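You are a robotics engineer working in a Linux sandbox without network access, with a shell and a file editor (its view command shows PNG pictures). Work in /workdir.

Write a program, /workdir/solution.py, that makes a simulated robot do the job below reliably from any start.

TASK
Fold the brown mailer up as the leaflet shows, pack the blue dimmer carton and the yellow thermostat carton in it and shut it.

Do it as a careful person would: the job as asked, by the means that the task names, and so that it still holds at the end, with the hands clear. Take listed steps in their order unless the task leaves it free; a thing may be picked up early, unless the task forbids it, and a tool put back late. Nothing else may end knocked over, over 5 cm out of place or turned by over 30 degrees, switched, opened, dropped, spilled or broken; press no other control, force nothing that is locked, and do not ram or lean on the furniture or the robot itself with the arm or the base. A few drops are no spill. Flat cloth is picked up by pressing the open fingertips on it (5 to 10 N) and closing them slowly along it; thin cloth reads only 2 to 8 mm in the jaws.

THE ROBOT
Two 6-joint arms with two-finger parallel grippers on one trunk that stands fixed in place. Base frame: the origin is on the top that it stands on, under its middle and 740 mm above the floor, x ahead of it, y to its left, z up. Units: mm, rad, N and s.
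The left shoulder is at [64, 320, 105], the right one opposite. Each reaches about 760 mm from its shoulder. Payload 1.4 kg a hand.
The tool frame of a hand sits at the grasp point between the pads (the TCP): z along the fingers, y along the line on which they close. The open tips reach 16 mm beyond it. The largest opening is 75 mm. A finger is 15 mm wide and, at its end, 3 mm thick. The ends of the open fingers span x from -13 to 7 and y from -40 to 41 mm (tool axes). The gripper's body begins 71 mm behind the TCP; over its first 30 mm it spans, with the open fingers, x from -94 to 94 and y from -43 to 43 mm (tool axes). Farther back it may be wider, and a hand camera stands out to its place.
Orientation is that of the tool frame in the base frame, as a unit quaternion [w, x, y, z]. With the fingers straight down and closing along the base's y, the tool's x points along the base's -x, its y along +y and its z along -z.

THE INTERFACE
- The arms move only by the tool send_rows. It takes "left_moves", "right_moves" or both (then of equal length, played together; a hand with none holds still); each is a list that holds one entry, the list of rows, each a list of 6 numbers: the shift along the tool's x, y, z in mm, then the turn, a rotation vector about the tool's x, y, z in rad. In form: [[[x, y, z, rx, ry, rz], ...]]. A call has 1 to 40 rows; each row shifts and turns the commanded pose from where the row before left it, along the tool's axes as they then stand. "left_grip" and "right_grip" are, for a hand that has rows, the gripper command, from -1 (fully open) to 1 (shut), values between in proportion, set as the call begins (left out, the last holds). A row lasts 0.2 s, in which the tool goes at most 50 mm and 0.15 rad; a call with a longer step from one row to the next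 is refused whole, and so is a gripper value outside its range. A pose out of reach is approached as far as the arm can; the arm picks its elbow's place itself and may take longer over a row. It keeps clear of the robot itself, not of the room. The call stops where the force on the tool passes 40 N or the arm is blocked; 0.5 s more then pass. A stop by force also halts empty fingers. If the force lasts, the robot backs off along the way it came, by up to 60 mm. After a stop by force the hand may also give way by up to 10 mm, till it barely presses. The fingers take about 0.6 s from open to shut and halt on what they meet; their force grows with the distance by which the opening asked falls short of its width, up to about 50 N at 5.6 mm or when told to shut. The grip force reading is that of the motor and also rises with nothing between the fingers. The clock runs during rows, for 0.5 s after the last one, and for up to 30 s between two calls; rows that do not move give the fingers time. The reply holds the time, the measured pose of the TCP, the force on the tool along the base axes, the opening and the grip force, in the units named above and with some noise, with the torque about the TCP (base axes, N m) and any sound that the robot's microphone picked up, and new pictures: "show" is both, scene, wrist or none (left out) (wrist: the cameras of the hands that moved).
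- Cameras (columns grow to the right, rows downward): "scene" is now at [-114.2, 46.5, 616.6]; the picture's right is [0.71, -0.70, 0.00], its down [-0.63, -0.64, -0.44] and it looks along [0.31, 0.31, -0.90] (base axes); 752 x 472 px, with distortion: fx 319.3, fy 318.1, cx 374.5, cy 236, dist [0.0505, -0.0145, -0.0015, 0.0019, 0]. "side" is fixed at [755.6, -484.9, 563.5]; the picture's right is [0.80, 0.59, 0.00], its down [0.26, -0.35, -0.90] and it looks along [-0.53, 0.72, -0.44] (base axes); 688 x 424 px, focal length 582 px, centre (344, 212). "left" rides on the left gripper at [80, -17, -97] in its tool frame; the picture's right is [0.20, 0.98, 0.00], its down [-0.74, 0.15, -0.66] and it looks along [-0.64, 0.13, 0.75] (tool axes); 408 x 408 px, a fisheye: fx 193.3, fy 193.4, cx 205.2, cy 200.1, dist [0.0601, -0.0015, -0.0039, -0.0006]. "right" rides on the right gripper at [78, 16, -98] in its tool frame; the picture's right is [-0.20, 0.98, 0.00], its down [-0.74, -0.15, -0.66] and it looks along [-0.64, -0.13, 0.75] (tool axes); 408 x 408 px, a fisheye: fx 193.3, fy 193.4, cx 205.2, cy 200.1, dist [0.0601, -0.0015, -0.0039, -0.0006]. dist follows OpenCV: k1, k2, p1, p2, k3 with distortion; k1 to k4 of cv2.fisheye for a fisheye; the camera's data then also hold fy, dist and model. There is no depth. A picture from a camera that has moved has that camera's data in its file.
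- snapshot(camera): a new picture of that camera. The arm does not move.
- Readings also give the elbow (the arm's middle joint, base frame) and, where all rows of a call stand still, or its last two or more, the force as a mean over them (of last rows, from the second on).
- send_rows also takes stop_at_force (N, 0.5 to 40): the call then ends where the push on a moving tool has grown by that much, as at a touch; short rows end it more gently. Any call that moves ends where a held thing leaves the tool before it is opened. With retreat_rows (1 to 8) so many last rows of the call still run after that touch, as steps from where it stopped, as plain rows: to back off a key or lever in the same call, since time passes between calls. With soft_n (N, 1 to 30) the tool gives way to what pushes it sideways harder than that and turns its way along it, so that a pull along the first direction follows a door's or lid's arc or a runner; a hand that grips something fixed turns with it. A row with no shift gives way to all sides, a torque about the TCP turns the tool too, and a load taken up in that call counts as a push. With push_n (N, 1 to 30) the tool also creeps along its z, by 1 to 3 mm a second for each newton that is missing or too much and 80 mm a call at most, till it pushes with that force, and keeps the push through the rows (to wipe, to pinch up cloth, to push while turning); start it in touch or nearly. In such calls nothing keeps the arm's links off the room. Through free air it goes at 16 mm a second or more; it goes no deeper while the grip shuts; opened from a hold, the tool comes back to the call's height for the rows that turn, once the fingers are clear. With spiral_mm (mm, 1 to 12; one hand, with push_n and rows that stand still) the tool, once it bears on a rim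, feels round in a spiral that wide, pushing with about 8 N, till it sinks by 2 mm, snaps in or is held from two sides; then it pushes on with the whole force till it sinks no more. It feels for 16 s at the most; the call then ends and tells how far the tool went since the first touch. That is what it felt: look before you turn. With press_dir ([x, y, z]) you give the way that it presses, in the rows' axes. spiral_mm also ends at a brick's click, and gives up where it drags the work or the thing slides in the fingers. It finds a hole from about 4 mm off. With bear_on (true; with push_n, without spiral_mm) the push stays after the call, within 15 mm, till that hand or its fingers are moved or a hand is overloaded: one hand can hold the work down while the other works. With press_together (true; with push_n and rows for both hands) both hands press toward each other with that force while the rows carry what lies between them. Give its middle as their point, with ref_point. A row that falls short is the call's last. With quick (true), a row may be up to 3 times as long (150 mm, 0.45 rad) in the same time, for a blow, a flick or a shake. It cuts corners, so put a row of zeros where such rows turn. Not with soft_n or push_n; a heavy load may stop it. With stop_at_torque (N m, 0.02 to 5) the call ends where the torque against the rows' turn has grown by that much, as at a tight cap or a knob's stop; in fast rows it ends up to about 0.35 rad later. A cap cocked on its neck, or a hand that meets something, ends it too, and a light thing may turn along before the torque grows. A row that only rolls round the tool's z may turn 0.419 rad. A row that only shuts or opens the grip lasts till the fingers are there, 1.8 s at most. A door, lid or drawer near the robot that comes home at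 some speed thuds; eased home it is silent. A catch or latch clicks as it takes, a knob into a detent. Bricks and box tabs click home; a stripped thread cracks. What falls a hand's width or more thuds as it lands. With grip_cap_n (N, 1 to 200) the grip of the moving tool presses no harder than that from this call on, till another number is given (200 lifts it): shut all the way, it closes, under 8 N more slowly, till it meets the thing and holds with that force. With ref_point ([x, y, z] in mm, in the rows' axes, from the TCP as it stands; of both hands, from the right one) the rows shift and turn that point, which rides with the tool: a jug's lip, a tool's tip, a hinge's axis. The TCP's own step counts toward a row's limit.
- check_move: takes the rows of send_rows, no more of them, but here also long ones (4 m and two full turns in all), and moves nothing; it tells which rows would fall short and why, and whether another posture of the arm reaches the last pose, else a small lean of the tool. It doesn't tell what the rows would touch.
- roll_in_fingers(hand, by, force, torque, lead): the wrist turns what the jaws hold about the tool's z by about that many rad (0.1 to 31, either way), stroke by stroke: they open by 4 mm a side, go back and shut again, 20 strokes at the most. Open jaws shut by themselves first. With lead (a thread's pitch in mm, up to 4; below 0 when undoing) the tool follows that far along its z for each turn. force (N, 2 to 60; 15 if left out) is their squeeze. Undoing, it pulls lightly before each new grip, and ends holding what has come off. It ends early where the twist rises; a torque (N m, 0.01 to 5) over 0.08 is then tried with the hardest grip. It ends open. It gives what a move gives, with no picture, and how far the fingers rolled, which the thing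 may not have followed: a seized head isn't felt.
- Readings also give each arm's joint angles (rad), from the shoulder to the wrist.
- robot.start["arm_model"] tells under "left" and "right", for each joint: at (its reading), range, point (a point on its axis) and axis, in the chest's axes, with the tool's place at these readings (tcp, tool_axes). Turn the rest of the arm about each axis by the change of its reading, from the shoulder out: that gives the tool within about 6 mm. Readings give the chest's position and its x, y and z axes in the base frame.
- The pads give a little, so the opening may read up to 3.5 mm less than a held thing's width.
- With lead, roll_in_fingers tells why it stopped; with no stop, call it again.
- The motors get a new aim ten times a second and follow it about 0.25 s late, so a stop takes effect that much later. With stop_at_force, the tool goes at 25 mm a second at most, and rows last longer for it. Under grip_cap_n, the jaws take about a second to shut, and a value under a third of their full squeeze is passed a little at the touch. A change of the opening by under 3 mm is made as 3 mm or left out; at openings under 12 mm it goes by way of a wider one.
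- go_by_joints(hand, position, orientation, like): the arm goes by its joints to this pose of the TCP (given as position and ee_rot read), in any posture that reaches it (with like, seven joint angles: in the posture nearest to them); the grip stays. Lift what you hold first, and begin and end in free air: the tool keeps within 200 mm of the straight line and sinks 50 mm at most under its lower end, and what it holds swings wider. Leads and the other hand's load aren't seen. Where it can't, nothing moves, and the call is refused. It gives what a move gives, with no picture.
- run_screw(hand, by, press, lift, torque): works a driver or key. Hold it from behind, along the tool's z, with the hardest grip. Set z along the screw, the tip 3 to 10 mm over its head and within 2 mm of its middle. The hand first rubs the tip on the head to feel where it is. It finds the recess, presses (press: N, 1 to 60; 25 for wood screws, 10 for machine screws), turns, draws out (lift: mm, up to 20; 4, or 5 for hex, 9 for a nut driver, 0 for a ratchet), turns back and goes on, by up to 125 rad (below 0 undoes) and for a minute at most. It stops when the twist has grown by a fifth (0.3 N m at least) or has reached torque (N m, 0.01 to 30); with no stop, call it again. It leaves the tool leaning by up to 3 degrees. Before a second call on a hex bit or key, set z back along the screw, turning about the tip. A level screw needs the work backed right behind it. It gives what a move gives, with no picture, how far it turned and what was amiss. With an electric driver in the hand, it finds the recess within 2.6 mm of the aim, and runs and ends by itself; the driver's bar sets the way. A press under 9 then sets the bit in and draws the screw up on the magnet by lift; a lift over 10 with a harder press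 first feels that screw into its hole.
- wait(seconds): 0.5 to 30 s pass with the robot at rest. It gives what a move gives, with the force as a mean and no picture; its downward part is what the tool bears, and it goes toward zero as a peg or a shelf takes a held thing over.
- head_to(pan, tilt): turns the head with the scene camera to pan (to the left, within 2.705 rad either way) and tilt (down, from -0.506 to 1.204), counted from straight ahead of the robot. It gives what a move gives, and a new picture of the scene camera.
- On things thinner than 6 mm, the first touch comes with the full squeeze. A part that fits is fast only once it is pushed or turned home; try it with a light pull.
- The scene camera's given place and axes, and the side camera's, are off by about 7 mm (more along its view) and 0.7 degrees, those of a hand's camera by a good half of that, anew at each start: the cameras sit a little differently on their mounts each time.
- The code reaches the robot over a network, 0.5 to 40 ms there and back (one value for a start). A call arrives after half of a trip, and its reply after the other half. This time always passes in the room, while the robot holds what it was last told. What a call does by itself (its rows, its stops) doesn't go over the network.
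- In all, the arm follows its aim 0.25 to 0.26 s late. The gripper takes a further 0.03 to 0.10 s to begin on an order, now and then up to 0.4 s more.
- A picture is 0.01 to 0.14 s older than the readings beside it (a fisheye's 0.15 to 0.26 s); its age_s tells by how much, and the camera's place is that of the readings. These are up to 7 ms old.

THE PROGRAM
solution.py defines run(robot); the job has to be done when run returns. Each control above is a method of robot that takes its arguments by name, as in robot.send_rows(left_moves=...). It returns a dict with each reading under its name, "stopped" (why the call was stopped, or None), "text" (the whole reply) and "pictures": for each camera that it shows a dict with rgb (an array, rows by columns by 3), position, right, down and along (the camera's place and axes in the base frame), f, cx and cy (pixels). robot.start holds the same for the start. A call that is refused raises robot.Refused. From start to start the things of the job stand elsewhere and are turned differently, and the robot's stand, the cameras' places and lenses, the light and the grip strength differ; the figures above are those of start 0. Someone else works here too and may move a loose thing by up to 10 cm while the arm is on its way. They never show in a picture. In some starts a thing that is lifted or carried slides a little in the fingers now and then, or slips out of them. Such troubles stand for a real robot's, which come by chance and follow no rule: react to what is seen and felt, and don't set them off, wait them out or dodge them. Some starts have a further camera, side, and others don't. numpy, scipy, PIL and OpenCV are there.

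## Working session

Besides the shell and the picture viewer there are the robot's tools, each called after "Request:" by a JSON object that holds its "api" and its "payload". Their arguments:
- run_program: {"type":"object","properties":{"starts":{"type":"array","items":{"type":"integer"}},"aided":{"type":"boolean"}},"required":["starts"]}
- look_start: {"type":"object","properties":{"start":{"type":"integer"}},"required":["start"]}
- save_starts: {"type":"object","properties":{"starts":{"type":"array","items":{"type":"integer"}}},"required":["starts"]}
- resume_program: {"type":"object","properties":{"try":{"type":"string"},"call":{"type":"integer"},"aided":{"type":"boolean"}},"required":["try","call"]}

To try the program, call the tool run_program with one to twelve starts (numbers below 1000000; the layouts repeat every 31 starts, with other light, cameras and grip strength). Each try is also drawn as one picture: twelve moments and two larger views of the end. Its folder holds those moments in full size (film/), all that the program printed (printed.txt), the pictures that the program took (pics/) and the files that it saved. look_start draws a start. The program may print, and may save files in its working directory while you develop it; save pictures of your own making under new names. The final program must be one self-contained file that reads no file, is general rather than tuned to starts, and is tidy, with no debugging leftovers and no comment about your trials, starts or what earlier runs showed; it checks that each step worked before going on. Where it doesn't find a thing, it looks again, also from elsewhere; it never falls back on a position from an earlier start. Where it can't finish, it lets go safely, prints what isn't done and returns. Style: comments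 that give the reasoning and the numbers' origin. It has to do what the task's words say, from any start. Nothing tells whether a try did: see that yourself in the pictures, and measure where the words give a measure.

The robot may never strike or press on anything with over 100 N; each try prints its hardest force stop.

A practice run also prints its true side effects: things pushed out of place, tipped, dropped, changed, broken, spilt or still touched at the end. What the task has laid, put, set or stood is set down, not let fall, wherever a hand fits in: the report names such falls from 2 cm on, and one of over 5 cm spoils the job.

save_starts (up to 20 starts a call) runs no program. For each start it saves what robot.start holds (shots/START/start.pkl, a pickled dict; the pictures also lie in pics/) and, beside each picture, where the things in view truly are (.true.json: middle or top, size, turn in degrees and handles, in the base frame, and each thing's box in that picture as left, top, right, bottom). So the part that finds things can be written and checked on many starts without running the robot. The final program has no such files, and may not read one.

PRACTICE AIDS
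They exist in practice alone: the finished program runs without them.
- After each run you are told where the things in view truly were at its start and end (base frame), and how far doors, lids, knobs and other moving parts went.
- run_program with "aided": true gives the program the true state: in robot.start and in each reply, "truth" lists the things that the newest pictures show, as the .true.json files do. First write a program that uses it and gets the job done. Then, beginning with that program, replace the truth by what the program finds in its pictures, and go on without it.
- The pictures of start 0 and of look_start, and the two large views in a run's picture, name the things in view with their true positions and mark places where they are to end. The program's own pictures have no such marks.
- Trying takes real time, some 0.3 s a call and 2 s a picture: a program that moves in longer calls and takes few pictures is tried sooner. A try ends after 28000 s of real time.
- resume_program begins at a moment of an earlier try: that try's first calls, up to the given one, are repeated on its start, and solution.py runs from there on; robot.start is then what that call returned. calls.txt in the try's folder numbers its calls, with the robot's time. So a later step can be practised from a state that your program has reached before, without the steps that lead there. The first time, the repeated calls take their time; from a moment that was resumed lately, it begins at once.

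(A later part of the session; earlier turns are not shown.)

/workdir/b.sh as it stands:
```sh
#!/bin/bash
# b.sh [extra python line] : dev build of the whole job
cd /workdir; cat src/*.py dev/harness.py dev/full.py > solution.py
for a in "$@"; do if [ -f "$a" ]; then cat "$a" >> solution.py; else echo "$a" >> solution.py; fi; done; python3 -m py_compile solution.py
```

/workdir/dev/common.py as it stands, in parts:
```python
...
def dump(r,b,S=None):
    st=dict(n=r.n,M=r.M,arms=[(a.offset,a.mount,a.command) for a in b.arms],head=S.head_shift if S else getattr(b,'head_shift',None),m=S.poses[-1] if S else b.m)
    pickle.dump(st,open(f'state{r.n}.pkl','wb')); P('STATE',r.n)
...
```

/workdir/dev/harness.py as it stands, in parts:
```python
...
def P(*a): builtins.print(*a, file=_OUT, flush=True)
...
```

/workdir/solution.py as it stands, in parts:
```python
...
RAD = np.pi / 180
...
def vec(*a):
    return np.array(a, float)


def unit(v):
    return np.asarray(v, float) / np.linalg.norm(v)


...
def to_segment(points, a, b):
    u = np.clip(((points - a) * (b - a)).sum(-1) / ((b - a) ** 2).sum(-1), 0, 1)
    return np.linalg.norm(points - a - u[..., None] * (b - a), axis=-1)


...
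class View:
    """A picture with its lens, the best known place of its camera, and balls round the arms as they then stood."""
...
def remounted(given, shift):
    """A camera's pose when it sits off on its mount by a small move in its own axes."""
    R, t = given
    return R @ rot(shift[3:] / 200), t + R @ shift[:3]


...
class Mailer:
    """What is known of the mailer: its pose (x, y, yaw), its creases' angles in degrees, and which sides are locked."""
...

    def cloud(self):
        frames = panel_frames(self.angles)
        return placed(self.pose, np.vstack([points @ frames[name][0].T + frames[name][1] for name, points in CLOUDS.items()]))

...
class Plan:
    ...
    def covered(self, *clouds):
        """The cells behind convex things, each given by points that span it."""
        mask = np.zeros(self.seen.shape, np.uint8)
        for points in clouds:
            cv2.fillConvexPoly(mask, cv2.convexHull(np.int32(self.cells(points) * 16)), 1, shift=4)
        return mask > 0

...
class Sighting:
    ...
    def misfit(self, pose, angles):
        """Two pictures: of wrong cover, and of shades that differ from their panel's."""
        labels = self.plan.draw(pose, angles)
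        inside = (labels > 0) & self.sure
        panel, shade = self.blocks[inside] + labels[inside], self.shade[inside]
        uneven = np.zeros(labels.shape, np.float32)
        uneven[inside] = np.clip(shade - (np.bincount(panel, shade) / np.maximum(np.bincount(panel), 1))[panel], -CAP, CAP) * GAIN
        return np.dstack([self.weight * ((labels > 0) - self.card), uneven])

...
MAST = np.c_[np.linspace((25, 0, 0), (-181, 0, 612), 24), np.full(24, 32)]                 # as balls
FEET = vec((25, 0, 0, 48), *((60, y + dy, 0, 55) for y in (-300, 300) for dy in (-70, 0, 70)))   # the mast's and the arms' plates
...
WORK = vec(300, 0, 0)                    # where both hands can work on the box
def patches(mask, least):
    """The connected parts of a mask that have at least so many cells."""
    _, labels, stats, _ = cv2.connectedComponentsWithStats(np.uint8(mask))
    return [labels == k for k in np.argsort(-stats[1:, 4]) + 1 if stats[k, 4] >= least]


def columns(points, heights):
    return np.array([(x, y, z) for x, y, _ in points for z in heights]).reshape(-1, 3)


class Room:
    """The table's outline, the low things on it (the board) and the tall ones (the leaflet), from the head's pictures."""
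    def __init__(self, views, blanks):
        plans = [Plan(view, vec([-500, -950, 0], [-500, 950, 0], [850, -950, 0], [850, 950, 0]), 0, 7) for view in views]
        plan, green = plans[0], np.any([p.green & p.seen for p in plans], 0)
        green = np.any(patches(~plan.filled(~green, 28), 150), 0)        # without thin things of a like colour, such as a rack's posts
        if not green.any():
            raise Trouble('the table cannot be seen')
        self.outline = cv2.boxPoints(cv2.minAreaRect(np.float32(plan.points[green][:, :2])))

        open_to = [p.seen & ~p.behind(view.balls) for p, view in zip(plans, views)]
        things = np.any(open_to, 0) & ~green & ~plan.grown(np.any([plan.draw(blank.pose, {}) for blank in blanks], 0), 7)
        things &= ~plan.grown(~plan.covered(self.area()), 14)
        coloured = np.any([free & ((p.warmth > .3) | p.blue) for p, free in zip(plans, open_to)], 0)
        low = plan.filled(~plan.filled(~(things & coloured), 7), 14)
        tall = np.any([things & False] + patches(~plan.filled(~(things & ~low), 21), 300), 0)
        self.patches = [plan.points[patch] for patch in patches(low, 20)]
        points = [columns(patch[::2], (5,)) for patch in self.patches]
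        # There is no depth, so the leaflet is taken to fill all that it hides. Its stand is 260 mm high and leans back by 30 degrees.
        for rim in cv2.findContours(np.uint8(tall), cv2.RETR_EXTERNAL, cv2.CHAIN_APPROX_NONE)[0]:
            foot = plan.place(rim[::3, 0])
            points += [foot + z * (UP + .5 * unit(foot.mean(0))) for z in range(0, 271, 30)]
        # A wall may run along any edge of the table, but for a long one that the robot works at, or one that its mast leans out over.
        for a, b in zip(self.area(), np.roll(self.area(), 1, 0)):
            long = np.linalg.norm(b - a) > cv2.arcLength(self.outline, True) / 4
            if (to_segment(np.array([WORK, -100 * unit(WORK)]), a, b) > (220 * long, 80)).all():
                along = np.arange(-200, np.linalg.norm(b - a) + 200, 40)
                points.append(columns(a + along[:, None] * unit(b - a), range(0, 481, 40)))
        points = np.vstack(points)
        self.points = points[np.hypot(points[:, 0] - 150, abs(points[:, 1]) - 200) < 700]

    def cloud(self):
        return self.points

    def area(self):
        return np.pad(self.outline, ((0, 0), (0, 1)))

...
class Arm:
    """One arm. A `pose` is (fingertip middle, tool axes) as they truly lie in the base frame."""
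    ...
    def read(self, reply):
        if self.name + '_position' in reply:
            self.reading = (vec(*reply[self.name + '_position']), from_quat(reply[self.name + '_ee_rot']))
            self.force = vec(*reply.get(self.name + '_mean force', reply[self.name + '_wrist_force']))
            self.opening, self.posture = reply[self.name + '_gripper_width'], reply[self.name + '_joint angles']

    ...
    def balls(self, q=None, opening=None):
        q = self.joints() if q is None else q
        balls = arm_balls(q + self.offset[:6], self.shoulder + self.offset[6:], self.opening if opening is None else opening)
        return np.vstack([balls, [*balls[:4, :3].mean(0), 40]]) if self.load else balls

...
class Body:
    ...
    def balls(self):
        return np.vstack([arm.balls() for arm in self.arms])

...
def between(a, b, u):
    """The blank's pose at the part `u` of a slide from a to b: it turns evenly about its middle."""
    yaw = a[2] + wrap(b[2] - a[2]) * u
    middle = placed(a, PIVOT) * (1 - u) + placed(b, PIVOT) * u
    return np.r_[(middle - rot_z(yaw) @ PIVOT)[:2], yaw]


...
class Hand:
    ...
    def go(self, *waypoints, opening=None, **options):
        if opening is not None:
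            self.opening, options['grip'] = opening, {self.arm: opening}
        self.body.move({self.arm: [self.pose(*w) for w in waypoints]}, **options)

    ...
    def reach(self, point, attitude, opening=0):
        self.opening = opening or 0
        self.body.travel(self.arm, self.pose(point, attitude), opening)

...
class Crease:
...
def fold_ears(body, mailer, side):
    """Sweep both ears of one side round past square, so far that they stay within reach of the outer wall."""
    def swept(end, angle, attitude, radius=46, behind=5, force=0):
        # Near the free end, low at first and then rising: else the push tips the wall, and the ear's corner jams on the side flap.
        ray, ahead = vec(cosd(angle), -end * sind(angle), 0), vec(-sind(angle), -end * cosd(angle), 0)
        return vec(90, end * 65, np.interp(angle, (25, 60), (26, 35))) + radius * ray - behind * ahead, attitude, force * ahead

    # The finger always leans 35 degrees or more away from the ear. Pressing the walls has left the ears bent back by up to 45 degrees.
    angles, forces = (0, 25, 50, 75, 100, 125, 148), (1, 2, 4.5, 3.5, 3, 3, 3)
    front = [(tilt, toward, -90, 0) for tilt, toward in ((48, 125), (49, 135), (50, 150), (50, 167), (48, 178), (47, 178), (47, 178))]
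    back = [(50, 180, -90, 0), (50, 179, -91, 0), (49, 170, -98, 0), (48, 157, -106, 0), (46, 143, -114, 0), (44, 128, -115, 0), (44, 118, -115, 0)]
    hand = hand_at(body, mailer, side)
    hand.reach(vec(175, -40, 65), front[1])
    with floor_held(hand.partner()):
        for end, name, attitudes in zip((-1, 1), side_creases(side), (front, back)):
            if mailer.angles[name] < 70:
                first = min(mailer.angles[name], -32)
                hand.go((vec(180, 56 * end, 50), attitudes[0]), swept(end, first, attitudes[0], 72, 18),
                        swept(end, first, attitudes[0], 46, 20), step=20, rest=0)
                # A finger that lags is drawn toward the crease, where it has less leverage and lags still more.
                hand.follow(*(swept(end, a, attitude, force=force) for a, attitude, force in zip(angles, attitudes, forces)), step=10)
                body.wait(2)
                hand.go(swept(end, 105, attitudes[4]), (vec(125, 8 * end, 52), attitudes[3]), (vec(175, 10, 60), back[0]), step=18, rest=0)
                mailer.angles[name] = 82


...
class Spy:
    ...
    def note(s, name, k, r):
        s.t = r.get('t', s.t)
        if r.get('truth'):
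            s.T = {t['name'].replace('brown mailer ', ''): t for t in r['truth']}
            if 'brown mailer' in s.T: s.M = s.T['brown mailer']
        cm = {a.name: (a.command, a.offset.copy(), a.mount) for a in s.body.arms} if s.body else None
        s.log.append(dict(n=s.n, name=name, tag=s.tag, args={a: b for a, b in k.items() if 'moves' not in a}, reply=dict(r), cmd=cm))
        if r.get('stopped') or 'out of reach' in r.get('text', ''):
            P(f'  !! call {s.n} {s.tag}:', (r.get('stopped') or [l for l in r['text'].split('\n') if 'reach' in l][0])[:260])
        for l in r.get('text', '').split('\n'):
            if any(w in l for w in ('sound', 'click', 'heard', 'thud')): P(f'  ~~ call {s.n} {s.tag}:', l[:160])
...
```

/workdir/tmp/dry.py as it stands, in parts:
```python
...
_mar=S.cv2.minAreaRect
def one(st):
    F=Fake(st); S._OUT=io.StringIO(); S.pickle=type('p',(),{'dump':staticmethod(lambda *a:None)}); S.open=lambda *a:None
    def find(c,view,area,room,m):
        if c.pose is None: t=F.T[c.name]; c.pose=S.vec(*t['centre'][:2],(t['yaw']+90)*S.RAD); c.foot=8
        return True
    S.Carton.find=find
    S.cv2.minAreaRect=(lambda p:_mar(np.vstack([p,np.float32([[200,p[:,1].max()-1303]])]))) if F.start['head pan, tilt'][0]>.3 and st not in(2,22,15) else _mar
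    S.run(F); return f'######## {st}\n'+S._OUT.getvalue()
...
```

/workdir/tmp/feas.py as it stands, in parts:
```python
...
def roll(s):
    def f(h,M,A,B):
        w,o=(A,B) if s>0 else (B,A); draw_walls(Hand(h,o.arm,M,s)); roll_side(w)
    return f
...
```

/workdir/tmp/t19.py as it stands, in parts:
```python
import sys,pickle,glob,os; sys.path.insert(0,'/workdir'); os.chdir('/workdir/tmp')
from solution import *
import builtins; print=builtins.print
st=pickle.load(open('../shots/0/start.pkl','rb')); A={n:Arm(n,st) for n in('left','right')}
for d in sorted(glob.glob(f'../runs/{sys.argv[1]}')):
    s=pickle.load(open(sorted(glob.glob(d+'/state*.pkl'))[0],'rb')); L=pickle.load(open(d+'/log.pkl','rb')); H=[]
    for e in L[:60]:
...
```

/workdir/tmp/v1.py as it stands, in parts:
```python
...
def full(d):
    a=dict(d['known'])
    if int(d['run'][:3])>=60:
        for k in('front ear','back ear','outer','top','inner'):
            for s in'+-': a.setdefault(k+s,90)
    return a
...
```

```bash
cd /workdir; cat > tmp/e1.py <<'E'
import sys; sys.path.insert(0,'/workdir/tmp'); from ed import *
between('b4_room',"        # A wall may run along any edge","    def cloud(self):\n        return self.points",'''        points = np.vstack(points + list(self.surroundings(plans, open_to, green)))
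        self.points = points[np.hypot(points[:, 0] - 150, abs(points[:, 1]) - 200) < 700]

    def surroundings(self, plans, open_to, green):
        """Walls and furniture by the table's edges. There are none by a long edge that the robot works at, nor under its mast."""
        light = np.max([free * p.colour[..., 1] / np.median(p.colour[p.green & p.seen, 1]) for p, free in zip(plans, open_to)], 0)
        plan = plans[0]
        for a, b in zip(self.area(), np.roll(self.area(), 1, 0)):
            long, off = np.linalg.norm(b - a) > cv2.arcLength(self.outline, True) / 4, to_segment(plan.points, a, b)
            if (to_segment(np.array([WORK, -100 * unit(WORK)]), a, b) > (220 * long, 80)).all():
                rim, farther = (light[green & (light > 0) & (abs(off - middle) < width)] for middle, width in ((16, 9), (90, 20)))
                if not len(rim) or np.median(rim) < .92 * np.median(farther):      # a wall takes a sixth of the light from the rim
                    yield columns(a + np.arange(-200, np.linalg.norm(b - a) + 200, 40)[:, None] * unit(b - a), range(0, 481, 40))
                else:                                                              # the floor is brighter than the top, a rack darker
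                    for patch in patches((off < 60) & ~plan.covered(self.area()) & (light > 0) & (light < .7), 12):
                        yield columns(plan.points[patch][::8], range(0, 481, 40))

''')
E
python3 tmp/e1.py; ./b.sh; cat > tmp/t20.py <<'E'
import sys,pickle,glob,os; sys.path.insert(0,'/workdir'); os.chdir('/workdir/tmp')
from solution import *
import builtins; print=builtins.print
st=pickle.load(open('../shots/0/start.pkl','rb')); A={n:Arm(n,st) for n in('left','right')}; ims=[]; rooms={}
for d in sorted(glob.glob(f'../runs/{sys.argv[1]}')):
    fs=sorted(glob.glob(d+'/state*.pkl'))
    if not fs: continue
    s=pickle.load(open(fs[0],'rb')); L=pickle.load(open(d+'/log.pkl','rb')); H=[]; M=None
    for e in L[:60]:
        for a in A.values(): a.read(e['reply'])
        for t in e['reply'].get('truth') or []:
            if t['name']=='brown mailer' and M is None: M=vec(*t['centre'][:2],t['yaw']*RAD)
        if e['name']=='head_to':
            for a in A.values(): a.offset=e['cmd'][a.name][1]
            v=View(e['reply']['pictures']['scene'],np.vstack([a.balls() for a in A.values()]+[MAST,FEET])); v.R,v.t=remounted(v.given,s['head']); H.append((e['args']['pan'],v))
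    V=[v for i,(p,_) in enumerate(H) if p==1.0 for _,v in H[i:i+3]][:6]
    R=Room(V,[Mailer(M)]); R1=Room(V[:3],[Mailer(M)]); n=int(d.split('start')[1]); rooms[n%31]=vars(R)
    im=np.full((300,280,3),255,np.uint8); px=lambda p:(int(140-p[1]/7),int(160-p[0]/7))
    cv2.polylines(im,[np.array([px(p) for p in R.outline])],True,(0,160,0))
    for p in R1.points[R1.points[:,2]==480]: cv2.circle(im,px(p),2,(255,200,0),-1)
    for p in R.points: cv2.circle(im,px(p),0,(0,0,255) if p[2]>280 else (150,150,150),-1)
    for y in(300,-300): cv2.circle(im,px((60,y)),4,(0,0,0),-1)
    cv2.putText(im,f'{n} L{n%31} {len(R.points)}',(2,12),0,.4,(0,0,0)); ims.append(im)
while len(ims)%6: ims.append(ims[0]*0)
cv2.imwrite('a.png',np.vstack([np.hstack(ims[i:i+6]) for i in range(0,len(ims),6)]))
old=pickle.load(open('rooms.pkl','rb')) if os.path.exists('rooms.pkl') else {}
pickle.dump({**old,**rooms},open('rooms.pkl','wb'))
E
python3 tmp/t20.py '09[45]_start*'
```

```text
(no output)
```

View /workdir/tmp/a.png

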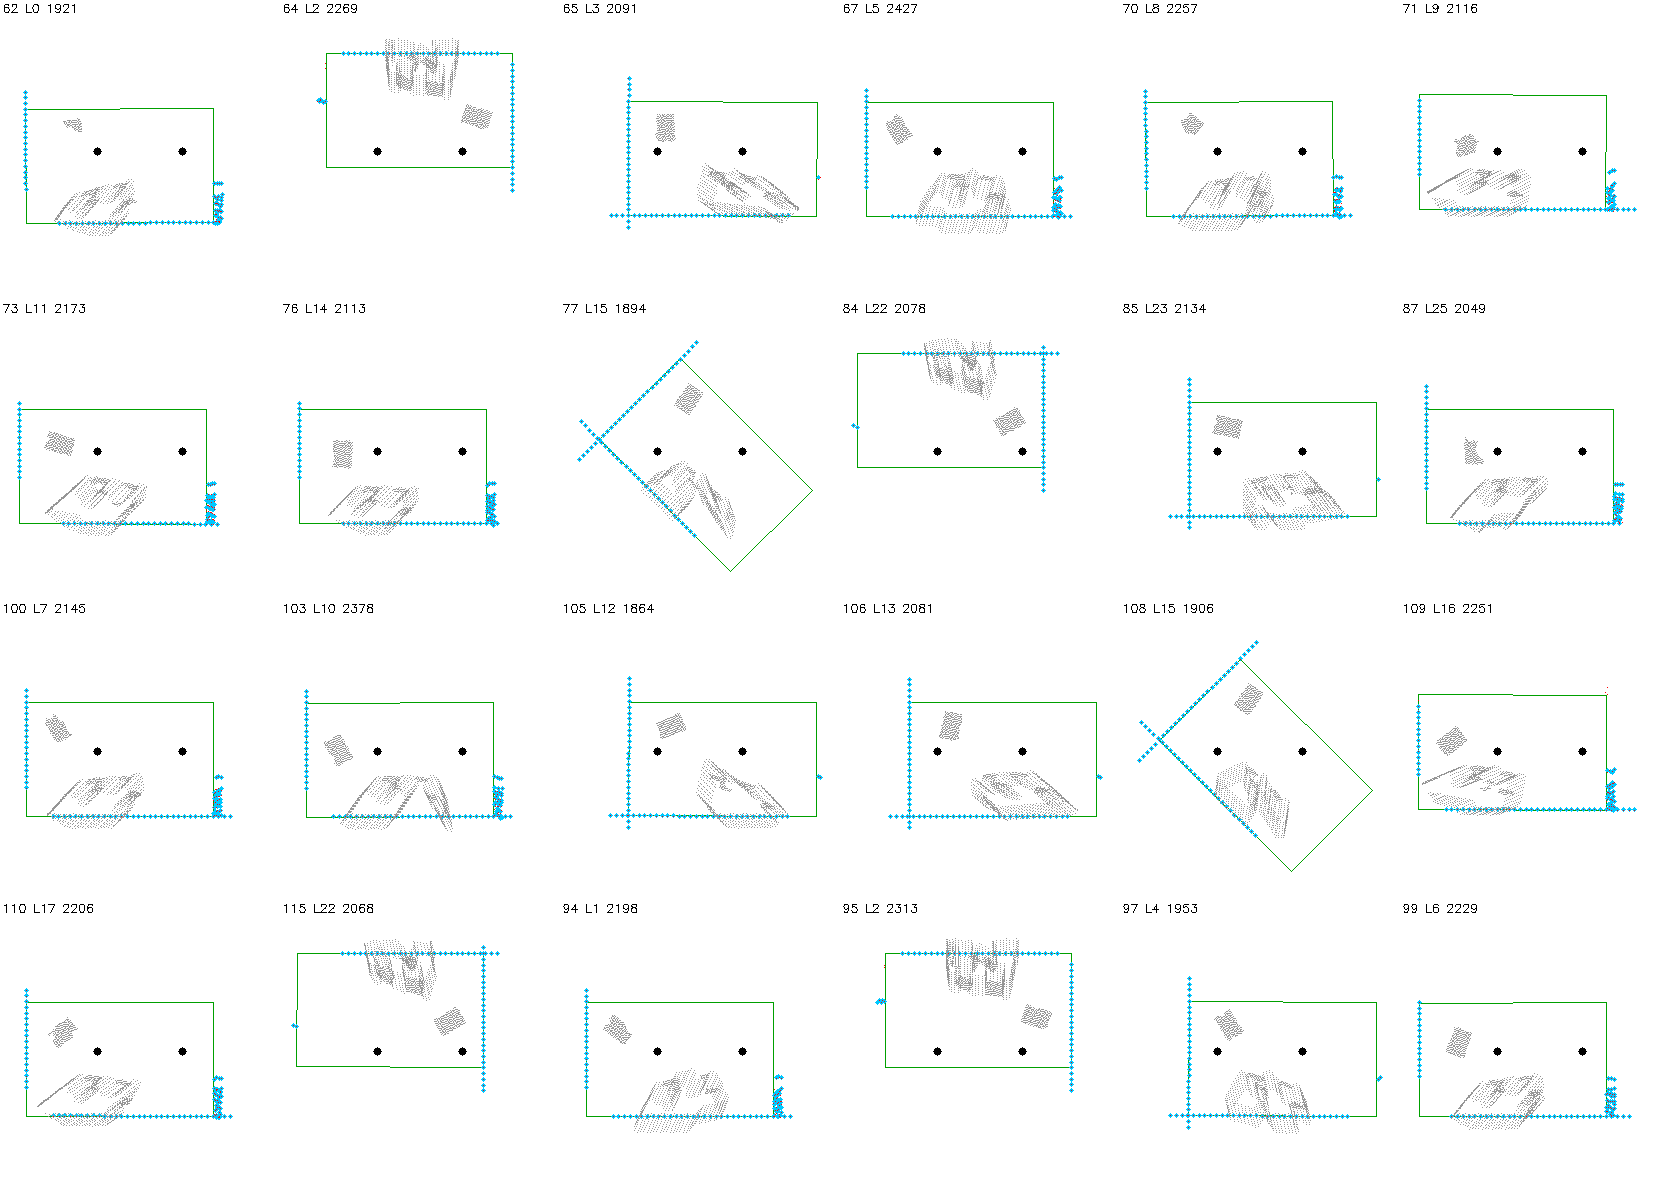

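```bash
cd /workdir; python3 - <<'E'
s=open('tmp/dry.py').read()
s=s.replace("def one(st):\n","_ri=S.Room.__init__; ROOMS=pickle.load(open('../rooms.pkl','rb'))\ndef one(st):\n    S.Room.__init__=(lambda r,*a:vars(r).update(ROOMS[st])) if st in ROOMS else _ri\n")
open('tmp/dry.py','w').write(s)
E
export OMP_NUM_THREADS=1 OPENBLAS_NUM_THREADS=1; time W=1 python3 tmp/dry.py 0 1 3 6 11 14 15 16 22 25 | grep -v "ideal (0\.[0-3]\|^The mailer\|carry to\|why (0\.[0-4]\|^wall\|stroke from" | uniq -c | cut -c5-150
```

```text
  1 ######## 0
  1    plan raise the back wall: here inf -> [285.  15. -16.] 0.30 cpu2
  1    plan fold the left ears in: here inf -> [295.   0. -80.] 0.38 cpu7
  1       ideal (0.76, 'move', 'lean / (12 * RAD))', 'left', 'fold_ears', 1638, '[177. 142.  26.]')
  1    plan fold the right ears in: here inf -> [ 295.    0. -100.] 0.38 cpu8
  1       ideal (0.77, 'move', 'lean / (12 * RAD))', 'right', 'fold_ears', 1638, '[ 177. -142.   26.]')
  1    plan crease the right side wall: here inf -> [295.   0. -90.] 0.30 cpu10
  1    plan pack the blue dimmer carton: here 1.10 -> [250.   0. -90.] 0.41 cpu13
  1       ideal (1.1, 'lay', '(45 - self.room.suppor', '', 'strain', 2144, '')
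  1 ## The mailer is folded, packed and shut.
  1 calls 403 t 904.5000000000003 cpu 17 07:01:13
  1 ######## 1
  1    plan raise the back wall: here inf -> [285. -15. 196.] 0.30 cpu2
  1    plan fold the left ears in: here inf -> [295.   0. -80.] 0.38 cpu7
  1       ideal (0.76, 'move', 'lean / (12 * RAD))', 'left', 'fold_ears', 1638, '[177. 142.  26.]')
  1    plan fold the right ears in: here inf -> [ 295.    0. -100.] 0.38 cpu9
  1       ideal (0.77, 'move', 'lean / (12 * RAD))', 'right', 'fold_ears', 1638, '[ 177. -142.   26.]')
  1    plan crease the right side wall: here inf -> [295.   0. -90.] 0.30 cpu11
  1 ## The mailer is folded, packed and shut.
  1 calls 395 t 890.5000000000003 cpu 17 07:01:14
  1 ######## 3
  1    plan raise the back wall: here inf -> [285. -15. 196.] 0.30 cpu18
  1    plan fold the left ears in: here inf -> [295. -80. -90.] 0.50 cpu24
  1       ideal (2.06, 'move', '1 - (self.gaps(balls[:', 'left', 'fold_ears', 1638, '[177. 142.  26.]')
  1    plan fold the right ears in: here inf -> [ 340.    0. -110.] 0.85 cpu30
  1       why (0.57, 'move', '1 - (self.gaps(balls[:', 'right', 'fold_ears', 1633, '[ 243. -151.   65.]')
  1       ideal (2.4, 'move', '1 - (self.gaps(balls[:', 'right', 'fold_ears', 1638, '[ 239. -180.   50.]')
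  1    plan crease the left side wall: here 1.56 -> [355. -60. -90.] 0.51 cpu33
  1       ideal (1.91, 'lay', '2.2 - self.gaps(cloud)', '', 'strain', 2144, '')
  1    plan crease the right side wall: here 0.51 -> [295.   0. -90.] 0.30 cpu34
  1    plan roll the left side wall over: here 1.39 -> [355.   0. -90.] 0.45 cpu36
  1       ideal (1.39, 'move', '1 - (self.gaps(balls[:', 'left', 'raise_outer_wall', 1718, '[280. 171.   8.]')
  1    plan pack the blue dimmer carton: here 1.52 -> [295.   0. -90.] 0.30 cpu38
  1    plan fold the wings and the tuck: here 0.80 -> [295.  20. -90.] 0.35 cpu39
  1       ideal (0.8, 'move', '1 - (self.gaps(balls[:', 'left', 'fold_wings', 1892, '[292. 126. 140.]')
  1 ## The mailer is folded, packed and shut.
  1 calls 423 t 955.9000000000002 cpu 25 07:01:39
  1 ######## 6
  1    plan raise the back wall: here inf -> [285. -15. 196.] 0.30 cpu18
  1    plan fold the left ears in: here inf -> [295.   0. -80.] 0.38 cpu23
  1       ideal (0.76, 'move', 'lean / (12 * RAD))', 'left', 'fold_ears', 1638, '[177. 142.  26.]')
  1    plan fold the right ears in: here inf -> [295.  40. -90.] 0.41 cpu24
  1       ideal (0.77, 'move', 'lean / (12 * RAD))', 'right', 'fold_ears', 1638, '[ 177. -142.   26.]')
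  1 ## The mailer is folded, packed and shut.
  1 calls 381 t 871.1000000000007 cpu 15 07:01:29
  1 ######## 11
  1    plan raise the back wall: here inf -> [285. -15. 196.] 0.30 cpu34
  1    plan fold the left ears in: here inf -> [295.   0. -80.] 0.38 cpu39
  1       ideal (0.76, 'move', 'lean / (12 * RAD))', 'left', 'fold_ears', 1638, '[177. 142.  26.]')
  1    plan fold the right ears in: here inf -> [ 295.    0. -100.] 0.38 cpu40
  1       ideal (0.77, 'move', 'lean / (12 * RAD))', 'right', 'fold_ears', 1638, '[ 177. -142.   26.]')
  1    plan crease the right side wall: here inf -> [295.   0. -90.] 0.30 cpu42
  1    plan pack the blue dimmer carton: here 1.24 -> [250.   0. -90.] 0.41 cpu45
  1       ideal (1.24, 'lay', '(45 - self.room.suppor', '', 'strain', 2144, '')
  1 ## The mailer is folded, packed and shut.
  1 calls 403 t 913.9000000000003 cpu 17 07:01:46
  1 ######## 14
  1    plan raise the back wall: here inf -> [285. -15. 196.] 0.30 cpu43
  1    plan fold the left ears in: here inf -> [295.   0. -80.] 0.38 cpu48
  1       ideal (0.76, 'move', 'lean / (12 * RAD))', 'left', 'fold_ears', 1638, '[177. 142.  26.]')
  1    plan fold the right ears in: here inf -> [280.  40. -90.] 0.41 cpu50
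  1       ideal (0.77, 'move', 'lean / (12 * RAD))', 'right', 'fold_ears', 1638, '[ 177. -142.   26.]')
  1    plan roll the left side wall over: here 0.75 -> [295.   0. -90.] 0.30 cpu52
  1    plan pack the blue dimmer carton: here 1.23 -> [250.   0. -90.] 0.41 cpu54
  1       ideal (1.23, 'lay', '(45 - self.room.suppor', '', 'strain', 2144, '')
  1 ## The mailer is folded, packed and shut.
  1 calls 403 t 908.7 cpu 17 07:01:56
  1 ######## 15
  1    plan raise the back wall: here inf -> [ 285. -135.  176.] 1.49 cpu60
  1       why (0.99, 'move', 'lean / (12 * RAD))', 'right', 'raise_front_wall', 1546, '[ 170. -163.  -36.]')
  1       ideal (2.04, 'lay', '2.2 - self.gaps(cloud)', '', 'strain', 2144, '')
  1    plan raise the back wall: here 1.52 cpu71
  1       why (1.03, 'move', '1 - (self.gaps(balls[:', 'left', 'raise_back_wall', 1507, '[337. -45.  -6.]')
  1    plan raise the front wall: here 1.11 -> [315. -65. -16.] 0.58 cpu73
  1       ideal (2.04, 'lay', '2.2 - self.gaps(cloud)', '', 'strain', 2144, '')
  4 ## the hands cannot slide the blank
  1    plan fold the left ears in: here inf -> [ 310. -200.  -70.] 0.97 cpu83
  1       ideal (2.53, 'move', '1 - (self.gaps(balls[:', 'left', 'fold_ears', 1638, '[239. 180.  50.]')
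  1    plan fold the right ears in: here inf -> [235.  40. -90.] 0.51 cpu85
  1       ideal (1.91, 'lay', '2.2 - self.gaps(cloud)', '', 'strain', 2144, '')
  1    plan crease the left side wall: here inf -> [ 235. -100.  -90.] 0.59 cpu88
  1       ideal (1.91, 'lay', '2.2 - self.gaps(cloud)', '', 'strain', 2144, '')
  1    plan crease the right side wall: here inf -> [250. -20. -80.] 0.51 cpu90
  1       ideal (1.95, 'lay', '2.2 - self.gaps(cloud)', '', 'strain', 2144, '')
  1    plan roll the left side wall over: here 1.51 -> [ 265. -100.  -90.] 0.56 cpu92
  1       ideal (1.95, 'lay', '2.2 - self.gaps(cloud)', '', 'strain', 2144, '')
  1    plan roll the right side wall over: here 1.44 -> [295. -80. -90.] 0.50 cpu94
  1       ideal (2.1, 'lay', '2.2 - self.gaps(cloud)', '', 'strain', 2144, '')
  1    plan pack the blue dimmer carton: here 0.50 cpu95
  1    plan pack the yellow thermostat carton: here 0.50 cpu95
  1    plan fold the wings and the tuck: here inf -> [ 325.  -80. -110.] 0.97 cpu105
  1       why (0.59, 'lay', '2.2 - self.gaps(cloud)', '', 'strain', 2144, '')
  1       ideal (2.1, 'lay', '2.2 - self.gaps(cloud)', '', 'strain', 2144, '')
  1    plan lower the lid: here 1.38 -> [250. -40. -90.] 0.45 cpu107
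  1       ideal (2.1, 'lay', '2.2 - self.gaps(cloud)', '', 'strain', 2144, '')
  1 ## The mailer is folded, packed and shut.
  1 calls 428 t 985.0 cpu 59 07:02:48
  1 ######## 16
  1    plan raise the back wall: here inf -> [285.  15. -16.] 0.30 cpu60
  1       ideal (2.08, 'move', '1 - (self.gaps(balls[:', 'right', 'raise_back_wall', 1524, '[ 362. -300.   50.]')
  1    plan fold the right ears in: here inf -> [340.  40. -90.] 0.45 cpu65
  1       ideal (2.15, 'move', '1 - (self.gaps(balls[:', 'right', 'fold_ears', 1638, '[ 177. -142.   26.]')
  1    plan fold the left ears in: here inf -> [340. -40. -90.] 0.45 cpu67
  1       ideal (2.78, 'move', '1 - (self.gaps(balls[:', 'left', 'fold_ears', 1638, '[239. 180.  50.]')
  1    plan crease the right side wall: here 0.45 -> [295.   0. -90.] 0.30 cpu68
  1    plan fold the wings and the tuck: here inf -> [340. -20. -90.] 0.42 cpu75
  1       ideal (2.61, 'move', '1 - (self.gaps(balls[:', 'left', 'fold_wings', 1892, '[292. 126. 140.]')
  1 ## The mailer is folded, packed and shut.
  1 calls 394 t 889.8 cpu 18 07:02:15
  1 ######## 22
  1    plan raise the back wall: here inf -> [225.  75.  -6.] 1.69 cpu87
  1       why (1.38, 'move', 'lean / (12 * RAD))', 'left', 'raise_back_wall', 1530, '[251. 183.  45.]')
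  1       ideal (2.45, 'move', '1 - (self.gaps(balls[:', 'right', 'raise_back_wall', 1509, '[ 370. -313.  110.]')
  1    plan raise the back wall: here 1.99 -> [225.  75.  -6.] 1.68 cpu99
  1       why (1.38, 'move', 'lean / (12 * RAD))', 'left', 'raise_back_wall', 1530, '[251. 183.  45.]')
  1       ideal (2.45, 'move', '1 - (self.gaps(balls[:', 'right', 'raise_back_wall', 1509, '[ 370. -313.  110.]')
  1    plan raise the front wall: here 1.39 -> [210. 115.  -6.] 0.70 cpu103
  1       ideal (1.95, 'lay', '2.2 - self.gaps(cloud)', '', 'strain', 2144, '')
  1    plan fold the right ears in: here inf -> [ 340.  140. -120.] 0.93 cpu110
  1       ideal (2.59, 'move', '1 - (self.gaps(balls[:', 'right', 'fold_ears', 1638, '[ 189. -118.   26.]')
  1    plan fold the left ears in: here inf -> [ 340.  160. -100.] 1.30 cpu121
  1       why (0.81, 'move', 'lean / (12 * RAD))', 'left', 'fold_ears', 1638, '[426. 328.  50.]')
  1       ideal (1.89, 'lay', '2.2 - self.gaps(cloud)', '', 'strain', 2144, '')
  1    plan crease the right side wall: here 1.35 -> [325. 160. -90.] 0.71 cpu123
  1       ideal (1.89, 'lay', '2.2 - self.gaps(cloud)', '', 'strain', 2144, '')
  1    plan crease the left side wall: here 0.90 -> [295.  60. -90.] 0.45 cpu124
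  1       ideal (1.76, 'lay', '2.2 - self.gaps(cloud)', '', 'strain', 2144, '')
  1    plan roll the right side wall over: here 1.55 -> [340.  80. -90.] 0.54 cpu126
  1       ideal (1.76, 'lay', '2.2 - self.gaps(cloud)', '', 'strain', 2144, '')
  1    plan roll the left side wall over: here 0.53 cpu127
  1    plan pack the blue dimmer carton: here 0.53 -> [295.  20. -90.] 0.35 cpu127
  1       ideal (1.32, 'lay', '2.2 - self.gaps(cloud)', '', 'strain', 2144, '')
  1    plan fold the wings and the tuck: here inf -> [325.  60. -80.] 0.60 cpu132
  1       ideal (2.32, 'move', '1 - (self.gaps(balls[:', 'right', 'fold_wings', 1892, '[ 292. -126.  140.]')
  1    plan lower the lid: here 0.55 cpu133
  1 ## The mailer is folded, packed and shut.
  1 calls 439 t 965.4999999999997 cpu 57 07:03:15
  1 ######## 25
  1    plan raise the back wall: here inf -> [285.  15. -16.] 0.30 cpu110
  1    plan fold the left ears in: here inf -> [295.   0. -80.] 0.38 cpu115
  1       ideal (0.76, 'move', 'lean / (12 * RAD))', 'left', 'fold_ears', 1638, '[177. 142.  26.]')
  1    plan fold the right ears in: here inf -> [ 295.    0. -100.] 0.38 cpu116
  1       ideal (0.77, 'move', 'lean / (12 * RAD))', 'right', 'fold_ears', 1638, '[ 177. -142.   26.]')
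  1    plan crease the right side wall: here inf -> [295.   0. -90.] 0.30 cpu118
  1    plan pack the blue dimmer carton: here 1.18 -> [250.   0. -90.] 0.41 cpu121
  1       ideal (1.18, 'lay', '(45 - self.room.suppor', '', 'strain', 2144, '')
  1 ## The mailer is folded, packed and shut.
  1 calls 405 t 910.1000000000004 cpu 16 07:03:05
real	2m19.493s
user	4m17.529s
sys	0m1.455s
```

```bash
cd /workdir; sed -n '1507p;1509p;1524p;1530p;1546p' solution.py | cut -c1-170; cat > tmp/e1.py <<'E'
import sys; sys.path.insert(0,'/workdir/tmp'); from ed import *
sub('g_side','''                first = min(mailer.angles[name], -32)
                hand.go((vec(180, 56 * end, 50), attitudes[0]), swept(end, first, attitudes[0], 72, 18),
                        swept(end, first, attitudes[0], 46, 20), step=20, rest=0)''','''                first, steep = min(mailer.angles[name], -32), (36, *attitudes[0][1:])
                hand.go((vec(178, 54 * end, 50), steep), swept(end, first, steep, 72, 18), swept(end, first, steep, 46, 20), step=20, rest=0)''')
sub('g_side',"hand.reach(vec(175, -40, 65), front[1])","hand.reach(vec(175, -40, 65), (38, 130, -90, 0))")
E
python3 tmp/e1.py; ./b.sh; export OMP_NUM_THREADS=1 OPENBLAS_NUM_THREADS=1; time W=1 python3 tmp/dry.py 0 3 16 15 | grep -A2 "###\|ears in" | grep -v "ideal (0\.[0-3]\|^The mailer\|carry to\|why (0\.[0-4]\|^wall\|stroke from\|^--" | uniq -c | cut -c5-150; cat tmp/grid.py
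```

```text
    front.go(*(gripped(40, tilt) for tilt in (*tilts, 0)), (*gripped(40), -5 * UP), step=12)
        back.go((on_wall, steep), (on_wall + 60 * UP, steep), *waiting)
    back.go((vec(5, 295, 50), low), (vec(0, 250, 35), low), (vec(-15, 130, 22), low), (vec(-15, 90, 42), low), back_wall.push(88, 52, low),
    back.go(*(back_wall.push(a, 50, (tilt, -90, 0, 14)) for a, tilt in ((140, 34), (120, 44), (100, 52))),
    holder.bear(on_floor, steep, vec(0, -3, -25))
  1 ######## 0
  1    plan raise the back wall: here inf -> [285.  15. -16.] 0.30 cpu1
  1    plan fold the left ears in: here inf -> [295.   0. -80.] 0.38 cpu6
  1       ideal (0.64, 'move', 'lean / (12 * RAD))', 'left', 'fold_ears', 1640, '[230. 136.  30.]')
  1    plan fold the right ears in: here 1.20 -> [ 295.    0. -100.] 0.38 cpu8
  1       ideal (0.64, 'move', 'lean / (12 * RAD))', 'right', 'fold_ears', 1640, '[ 230. -136.   30.]')
  1 ######## 3
  1    plan raise the back wall: here inf -> [285. -15. 196.] 0.30 cpu1
  1    plan fold the left ears in: here inf -> [295. -80. -90.] 0.50 cpu7
  1       ideal (1.93, 'move', '1 - (self.gaps(balls[:', 'left', 'fold_ears', 1638, '[177. 142.  26.]')
  1    plan fold the right ears in: here inf -> [ 340.    0. -110.] 0.58 cpu9
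  1       ideal (1.91, 'lay', '2.2 - self.gaps(cloud)', '', 'strain', 2143, '')
  1 ######## 16
  1    plan raise the back wall: here inf -> [285.  15. -16.] 0.30 cpu18
  1    plan fold the right ears in: here inf -> [310.  20. -90.] 0.36 cpu23
  1       ideal (1.69, 'move', '1 - (self.gaps(balls[:', 'right', 'fold_ears', 1638, '[ 177. -142.   26.]')
  1    plan fold the left ears in: here inf -> [310. -20. -90.] 0.36 cpu24
  1       ideal (2.13, 'move', '1 - (self.gaps(balls[:', 'left', 'fold_ears', 1638, '[177. 142.  26.]')
  1 ######## 15
  1    plan raise the back wall: here inf -> [ 285. -135.  176.] 1.49 cpu31
  1    plan fold the left ears in: here inf -> [ 205.  -80. -100.] 0.75 cpu50
  1       ideal (2.06, 'lay', '2.2 - self.gaps(cloud)', '', 'strain', 2143, '')
  1    plan fold the right ears in: here inf -> [235.  40. -90.] 0.51 cpu52
  1       ideal (1.91, 'lay', '2.2 - self.gaps(cloud)', '', 'strain', 2143, '')
# grid.py START : best places for raise_back_wall on a wide grid, with the reason of the strain
import os,sys; os.environ['W']='1'; sys.path.insert(0,'/workdir/tmp')
from dry import *
import builtins
st=int(sys.argv[1])
class Stop(Exception): pass
def place(job,step):
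    res=[]
    for yaw0,sg in ((196,-1),(-16,1)):
        for x in range(165,361,15):
            for y in range(-260,261,20):
                for t in range(-60,61,10):
                    pose=S.vec(x,y,(yaw0+t)*S.RAD); S.WHY=None
                    c=job.strain(step.trials,1.45,pose)
                    if c<9: res.append((c,x,y,yaw0+t,S.WHY))
    for r in sorted(res,key=lambda r:r[0])[:14]: builtins.print(st,round(r[0],2),*r[1:])
    raise Stop
S._Job.place=place
one(st)
real	1m17.789s
user	1m46.938s
sys	0m0.789s
```

```bash
cd /workdir; grep -h "plan fold the.*ears" runs/095_start{94,100,103}/out.txt | cut -c1-120; cat > dev/spoil.py <<'E'
_ti=tuck_in; _ol=on_lid
def tuck_in(body,mailer):
    global on_lid
    if not body.rehearses and not hasattr(body,'spoilt'):
        body.spoilt=int(body.robot.start['pictures']['scene']['rgb'].sum())%4==0
        if body.spoilt:
            P('## SPOILT on purpose'); on_lid=lambda p,x,y,*a,**k:_ol(p,x,y-(20 if p=='tuck' else 0),*a,**k)
    try: _ti(body,mailer)
    finally: on_lid=_ol
E
./b.sh "NOTES=('tuck',)" dev/spoil.py; cp -r src tmp/src_096
```

```text
   plan fold the left ears in: here inf -> [295. -20. -90.] 0.35 cpu21
   plan fold the right ears in: here 1.36 -> [310.   0. -90.] 0.34 cpu35
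   plan fold the left ears in: here inf -> [250. -80. -90.] 0.53 cpu27
   plan fold the right ears in: here inf -> [ 280.    0. -100.] 0.42 cpu40
   plan fold the right ears in: here inf -> [ 295.    0. -100.] 0.38 cpu21
   plan fold the left ears in: here 1.44 -> [295. -40. -90.] 0.40 cpu35
```

Request:
{"api": "run_program", "payload": {"starts": [139,142,143,144,145,146,148,150,151,152,153,154], "aided": true}}

```text
start 139: the program ran to its end; ended at 413 s after 163 calls; force stops 1, the hardest at 40 N; side effects: spares box right dust is still touched; picture: runs/096_start139/film.png
truly, at the start (base frame, mm): brown mailer middle [178.0, -177.0, 2.0], turned 59.0 degrees; blue dimmer carton middle [385.0, 104.0, 19.0], turned -125.0 degrees; brown mailer inside top [175.0, -175.0, 3.0], turned 59.0 degrees; yellow thermostat carton middle [458.0, 52.0, 17.0], turned -125.0 degrees; order board middle [420.0, 79.0, 4.0], turned -125.0 degrees; brown mailer front wall middle [255.0, -224.0, 2.0], turned to 0.0 degrees (shut 90.0, open 0.0); brown mailer right front ear middle [315.0, -125.0, 2.0], turned to -0.0 degrees (shut 90.0, open 0.0); brown mailer left front ear middle [194.0, -323.0, 2.0], turned to -0.0 degrees (shut 90.0, open 0.0); brown mailer right inner wall middle [279.0, -12.0, 2.0], turned to 0.0 degrees (shut 90.0, open 0.0); brown mailer right outer wall middle [243.0, -71.0, 2.0], turned to -0.0 degrees (shut 90.0, open 0.0); brown mailer left outer wall middle [113.0, -284.0, 2.0], turned to -0.0 degrees (shut 90.0, open 0.0); brown mailer right wall top middle [261.0, -41.0, 2.0], turned to 0.0 degrees (shut 90.0, open 0.0); brown mailer left wall top middle [95.0, -314.0, 2.0], turned to 0.0 degrees (shut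 90.0, open 0.0); brown mailer left inner wall middle [77.0, -343.0, 2.0], turned to 0.0 degrees (shut 90.0, open 0.0); brown mailer back wall middle [101.0, -130.0, 2.0], turned to -0.0 degrees (shut 90.0, open 0.0); brown mailer right back ear middle [163.0, -32.0, 2.0], turned to 0.0 degrees (shut 90.0, open 0.0)
truly, at the end (base frame, mm): brown mailer middle [258.0, -212.0, 2.0], turned 175.0 degrees; blue dimmer carton middle [385.0, 104.0, 19.0], turned -125.0 degrees; brown mailer inside top [258.0, -215.0, 3.0], turned 175.0 degrees; yellow thermostat carton middle [458.0, 52.0, 17.0], turned -125.0 degrees; brown mailer tuck flap middle [251.0, -297.0, 205.0], turned to 0.5 degrees (shut 90.0, open 0.0); brown mailer lid middle [252.0, -286.0, 121.0], turned to 1.1 degrees (shut 90.0, open 0.0); brown mailer right lid wing middle [147.0, -276.0, 122.0], turned to 2.3 degrees (shut 90.0, open 0.0); brown mailer left lid wing middle [356.0, -295.0, 122.0], turned to 1.1 degrees (shut 90.0, open 0.0); brown mailer back wall middle [253.0, -275.0, 33.0], turned to 81.8 degrees (shut 90.0, open 0.0); brown mailer right back ear middle [137.0, -267.0, 31.0], turned to -7.1 degrees (shut 90.0, open 0.0); brown mailer left back ear middle [368.0, -289.0, 31.0], turned to -7.9 degrees (shut 90.0, open 0.0); brown mailer right outer wall middle [134.0, -200.0, 2.0], turned to -0.0 degrees (shut 90.0, open 0.0); brown mailer right wall top middle [99.0, -197.0, 2.0], turned to 0.2 degrees (shut 90.0, open 0.0); brown mailer front wall middle [266.0, -122.0, 7.0], turned to 9.9 degrees (shut 90.0, open 0.0); brown mailer right front ear middle [151.0, -113.0, 7.0], turned to -0.4 degrees (shut 90.0, open 0.0); order board middle [420.0, 79.0, 4.0], turned -125.0 degrees
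truly, parts that move: brown mailer front wall turns from 90 (shut) to 0 (open) degrees: 0 at the start, 0 to 51.8 on the way, 9.9 at the end; brown mailer right front ear turns from 90 (shut) to 0 (open) degrees: -0 at the start, -1 to 0.2 on the way, -0.4 at the end; brown mailer left front ear turns from 90 (shut) to 0 (open) degrees: -0 at the start, -0 to 4 on the way, 0.7 at the end; brown mailer right inner wall turns from 90 (shut) to 0 (open) degrees: 0 at the start, 0 to 0.1 on the way, 0 at the end; brown mailer right outer wall turns from 90 (shut) to 0 (open) degrees: -0 at the start, -0 to 2.6 on the way, -0 at the end; brown mailer left outer wall turns from 90 (shut) to 0 (open) degrees: -0 at the start, -0 to 1.8 on the way, 0 at the end; brown mailer right wall top turns from 90 (shut) to 0 (open) degrees: 0 at the start, -0.1 to 0.3 on the way, 0.2 at the end; brown mailer left wall top turns from 90 (shut) to 0 (open) degrees: 0 at the start, 0 to 0 on the way, -0 at the end
Not done: raise the front wall; fold the left ears in; fold the right ears in; crease the left side wall; crease the right side wall; roll the left side wall over; roll the right side wall over; pack the blue dimmer carton; pack the yellow thermostat carton; fold the wings and the tuck; lower the lid; tuck the lid in; press the lid shut

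start 142: the program ran to its end; ended at 1348 s after 559 calls; force stops 0; side effects: none; picture: runs/096_start142/film.png
truly, at the start (base frame, mm): brown mailer middle [258.0, 191.0, 2.0], turned 67.0 degrees; blue dimmer carton middle [192.0, 568.0, 19.0], turned 57.0 degrees; brown mailer inside top [255.0, 192.0, 3.0], turned 67.0 degrees; yellow thermostat carton middle [117.0, 618.0, 17.0], turned 57.0 degrees; brown mailer right front ear middle [386.0, 262.0, 2.0], turned to -0.0 degrees (shut 90.0, open 0.0); brown mailer right wall top middle [322.0, 338.0, 2.0], turned to 0.0 degrees (shut 90.0, open 0.0); brown mailer right outer wall middle [308.0, 306.0, 2.0], turned to -0.0 degrees (shut 90.0, open 0.0); brown mailer right inner wall middle [335.0, 369.0, 2.0], turned to 0.0 degrees (shut 90.0, open 0.0); brown mailer front wall middle [341.0, 155.0, 2.0], turned to 0.0 degrees (shut 90.0, open 0.0); brown mailer right back ear middle [222.0, 333.0, 2.0], turned to 0.0 degrees (shut 90.0, open 0.0); brown mailer back wall middle [175.0, 227.0, 2.0], turned to -0.0 degrees (shut 90.0, open 0.0); brown mailer left front ear middle [294.0, 49.0, 2.0], turned to -0.0 degrees (shut 90.0, open 0.0); brown mailer right lid wing middle [135.0, 359.0, 2.0], turned to 0.0 degrees (shut 90.0, open 0.0); brown mailer left outer wall middle [209.0, 76.0, 2.0], turned to -0.0 degrees (shut 90.0, open 0.0); brown mailer lid middle [94.0, 262.0, 2.0], turned to -0.0 degrees (shut 90.0, open 0.0); brown mailer left back ear middle [131.0, 119.0, 2.0], turned to 0.0 degrees (shut 90.0, open 0.0)
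truly, at the end (base frame, mm): brown mailer middle [261.0, -103.0, 2.0], turned -38.0 degrees; blue dimmer carton middle [289.0, -117.0, 14.0], turned 49.0 degrees; brown mailer inside top [263.0, -99.0, 3.0], turned -38.0 degrees; yellow thermostat carton middle [236.0, -73.0, 12.0], turned 50.0 degrees; brown mailer tuck flap middle [223.0, -151.0, 123.0], turned to 53.7 degrees (shut 90.0, open 0.0); order board middle [157.0, 601.0, 4.0], turned 56.0 degrees; brown mailer right front ear middle [312.0, -183.0, 31.0], turned to 89.5 degrees (shut 90.0, open 0.0); brown mailer front wall middle [225.0, -149.0, 33.0], turned to 90.5 degrees (shut 90.0, open 0.0); brown mailer right lid wing middle [320.0, -152.0, 80.0], turned to 102.7 degrees (shut 90.0, open 0.0); brown mailer right wall top middle [332.0, -158.0, 64.0], turned to 93.2 degrees (shut 90.0, open 0.0); brown mailer right outer wall middle [335.0, -160.0, 33.0], turned to 89.6 degrees (shut 90.0, open 0.0); brown mailer right inner wall middle [329.0, -155.0, 33.0], turned to 86.2 degrees (shut 90.0, open 0.0); brown mailer right back ear middle [352.0, -132.0, 31.0], turned to 89.5 degrees (shut 90.0, open 0.0); brown mailer lid middle [268.0, -94.0, 98.0], turned to 53.0 degrees (shut 90.0, open 0.0); brown mailer left front ear middle [170.0, -73.0, 31.0], turned to 89.5 degrees (shut 90.0, open 0.0); brown mailer left lid wing middle [198.0, -57.0, 80.0], turned to 100.6 degrees (shut 90.0, open 0.0)
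truly, parts that move: brown mailer right front ear turns from 90 (shut) to 0 (open) degrees: -0 at the start, -67.7 to 147.4 on the way, 89.5 at the end; brown mailer right wall top turns from 90 (shut) to 0 (open) degrees: 0 at the start, -1.9 to 117.4 on the way, 93.2 at the end; brown mailer right outer wall turns from 90 (shut) to 0 (open) degrees: -0 at the start, -0.1 to 90.4 on the way, 89.6 at the end; brown mailer right inner wall turns from 90 (shut) to 0 (open) degrees: 0 at the start, 0 to 108.5 on the way, 86.2 at the end; brown mailer front wall turns from 90 (shut) to 0 (open) degrees: 0 at the start, 0 to 159.2 on the way, 90.5 at the end; brown mailer right back ear turns from 90 (shut) to 0 (open) degrees: 0 at the start, -68.5 to 144.9 on the way, 89.5 at the end; brown mailer back wall turns from 90 (shut) to 0 (open) degrees: -0 at the start, -0 to 160.2 on the way, 91.1 at the end; brown mailer left front ear turns from 90 (shut) to 0 (open) degrees: -0 at the start, -72 to 152.8 on the way, 89.5 at the end
Not done: tuck the lid in; press the lid shut

start 143: the program ran to its end; ended at 1261 s after 525 calls; force stops 0; side effects: none; picture: runs/096_start143/film.png
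truly, at the start (base frame, mm): brown mailer middle [212.0, 154.0, 2.0], turned 80.0 degrees; blue dimmer carton middle [168.0, 557.0, 19.0], turned -178.0 degrees; brown mailer inside top [208.0, 155.0, 3.0], turned 80.0 degrees; yellow thermostat carton middle [171.0, 467.0, 17.0], turned -178.0 degrees; brown mailer right front ear middle [320.0, 252.0, 2.0], turned to -0.0 degrees (shut 90.0, open 0.0); brown mailer right wall top middle [240.0, 311.0, 2.0], turned to 0.0 degrees (shut 90.0, open 0.0); brown mailer right inner wall middle [246.0, 345.0, 2.0], turned to 0.0 degrees (shut 90.0, open 0.0); brown mailer right outer wall middle [234.0, 277.0, 2.0], turned to -0.0 degrees (shut 90.0, open 0.0); brown mailer front wall middle [300.0, 138.0, 2.0], turned to 0.0 degrees (shut 90.0, open 0.0); brown mailer right back ear middle [145.0, 285.0, 2.0], turned to 0.0 degrees (shut 90.0, open 0.0); brown mailer left front ear middle [278.0, 24.0, 2.0], turned to -0.0 degrees (shut 90.0, open 0.0); brown mailer back wall middle [122.0, 171.0, 2.0], turned to -0.0 degrees (shut 90.0, open 0.0); order board middle [169.0, 514.0, 4.0], turned -178.0 degrees; brown mailer left outer wall middle [189.0, 31.0, 2.0], turned to -0.0 degrees (shut 90.0, open 0.0); brown mailer left inner wall middle [177.0, -37.0, 2.0], turned to 0.0 degrees (shut 90.0, open 0.0); brown mailer right lid wing middle [53.0, 290.0, 2.0], turned to 0.0 degrees (shut 90.0, open 0.0)
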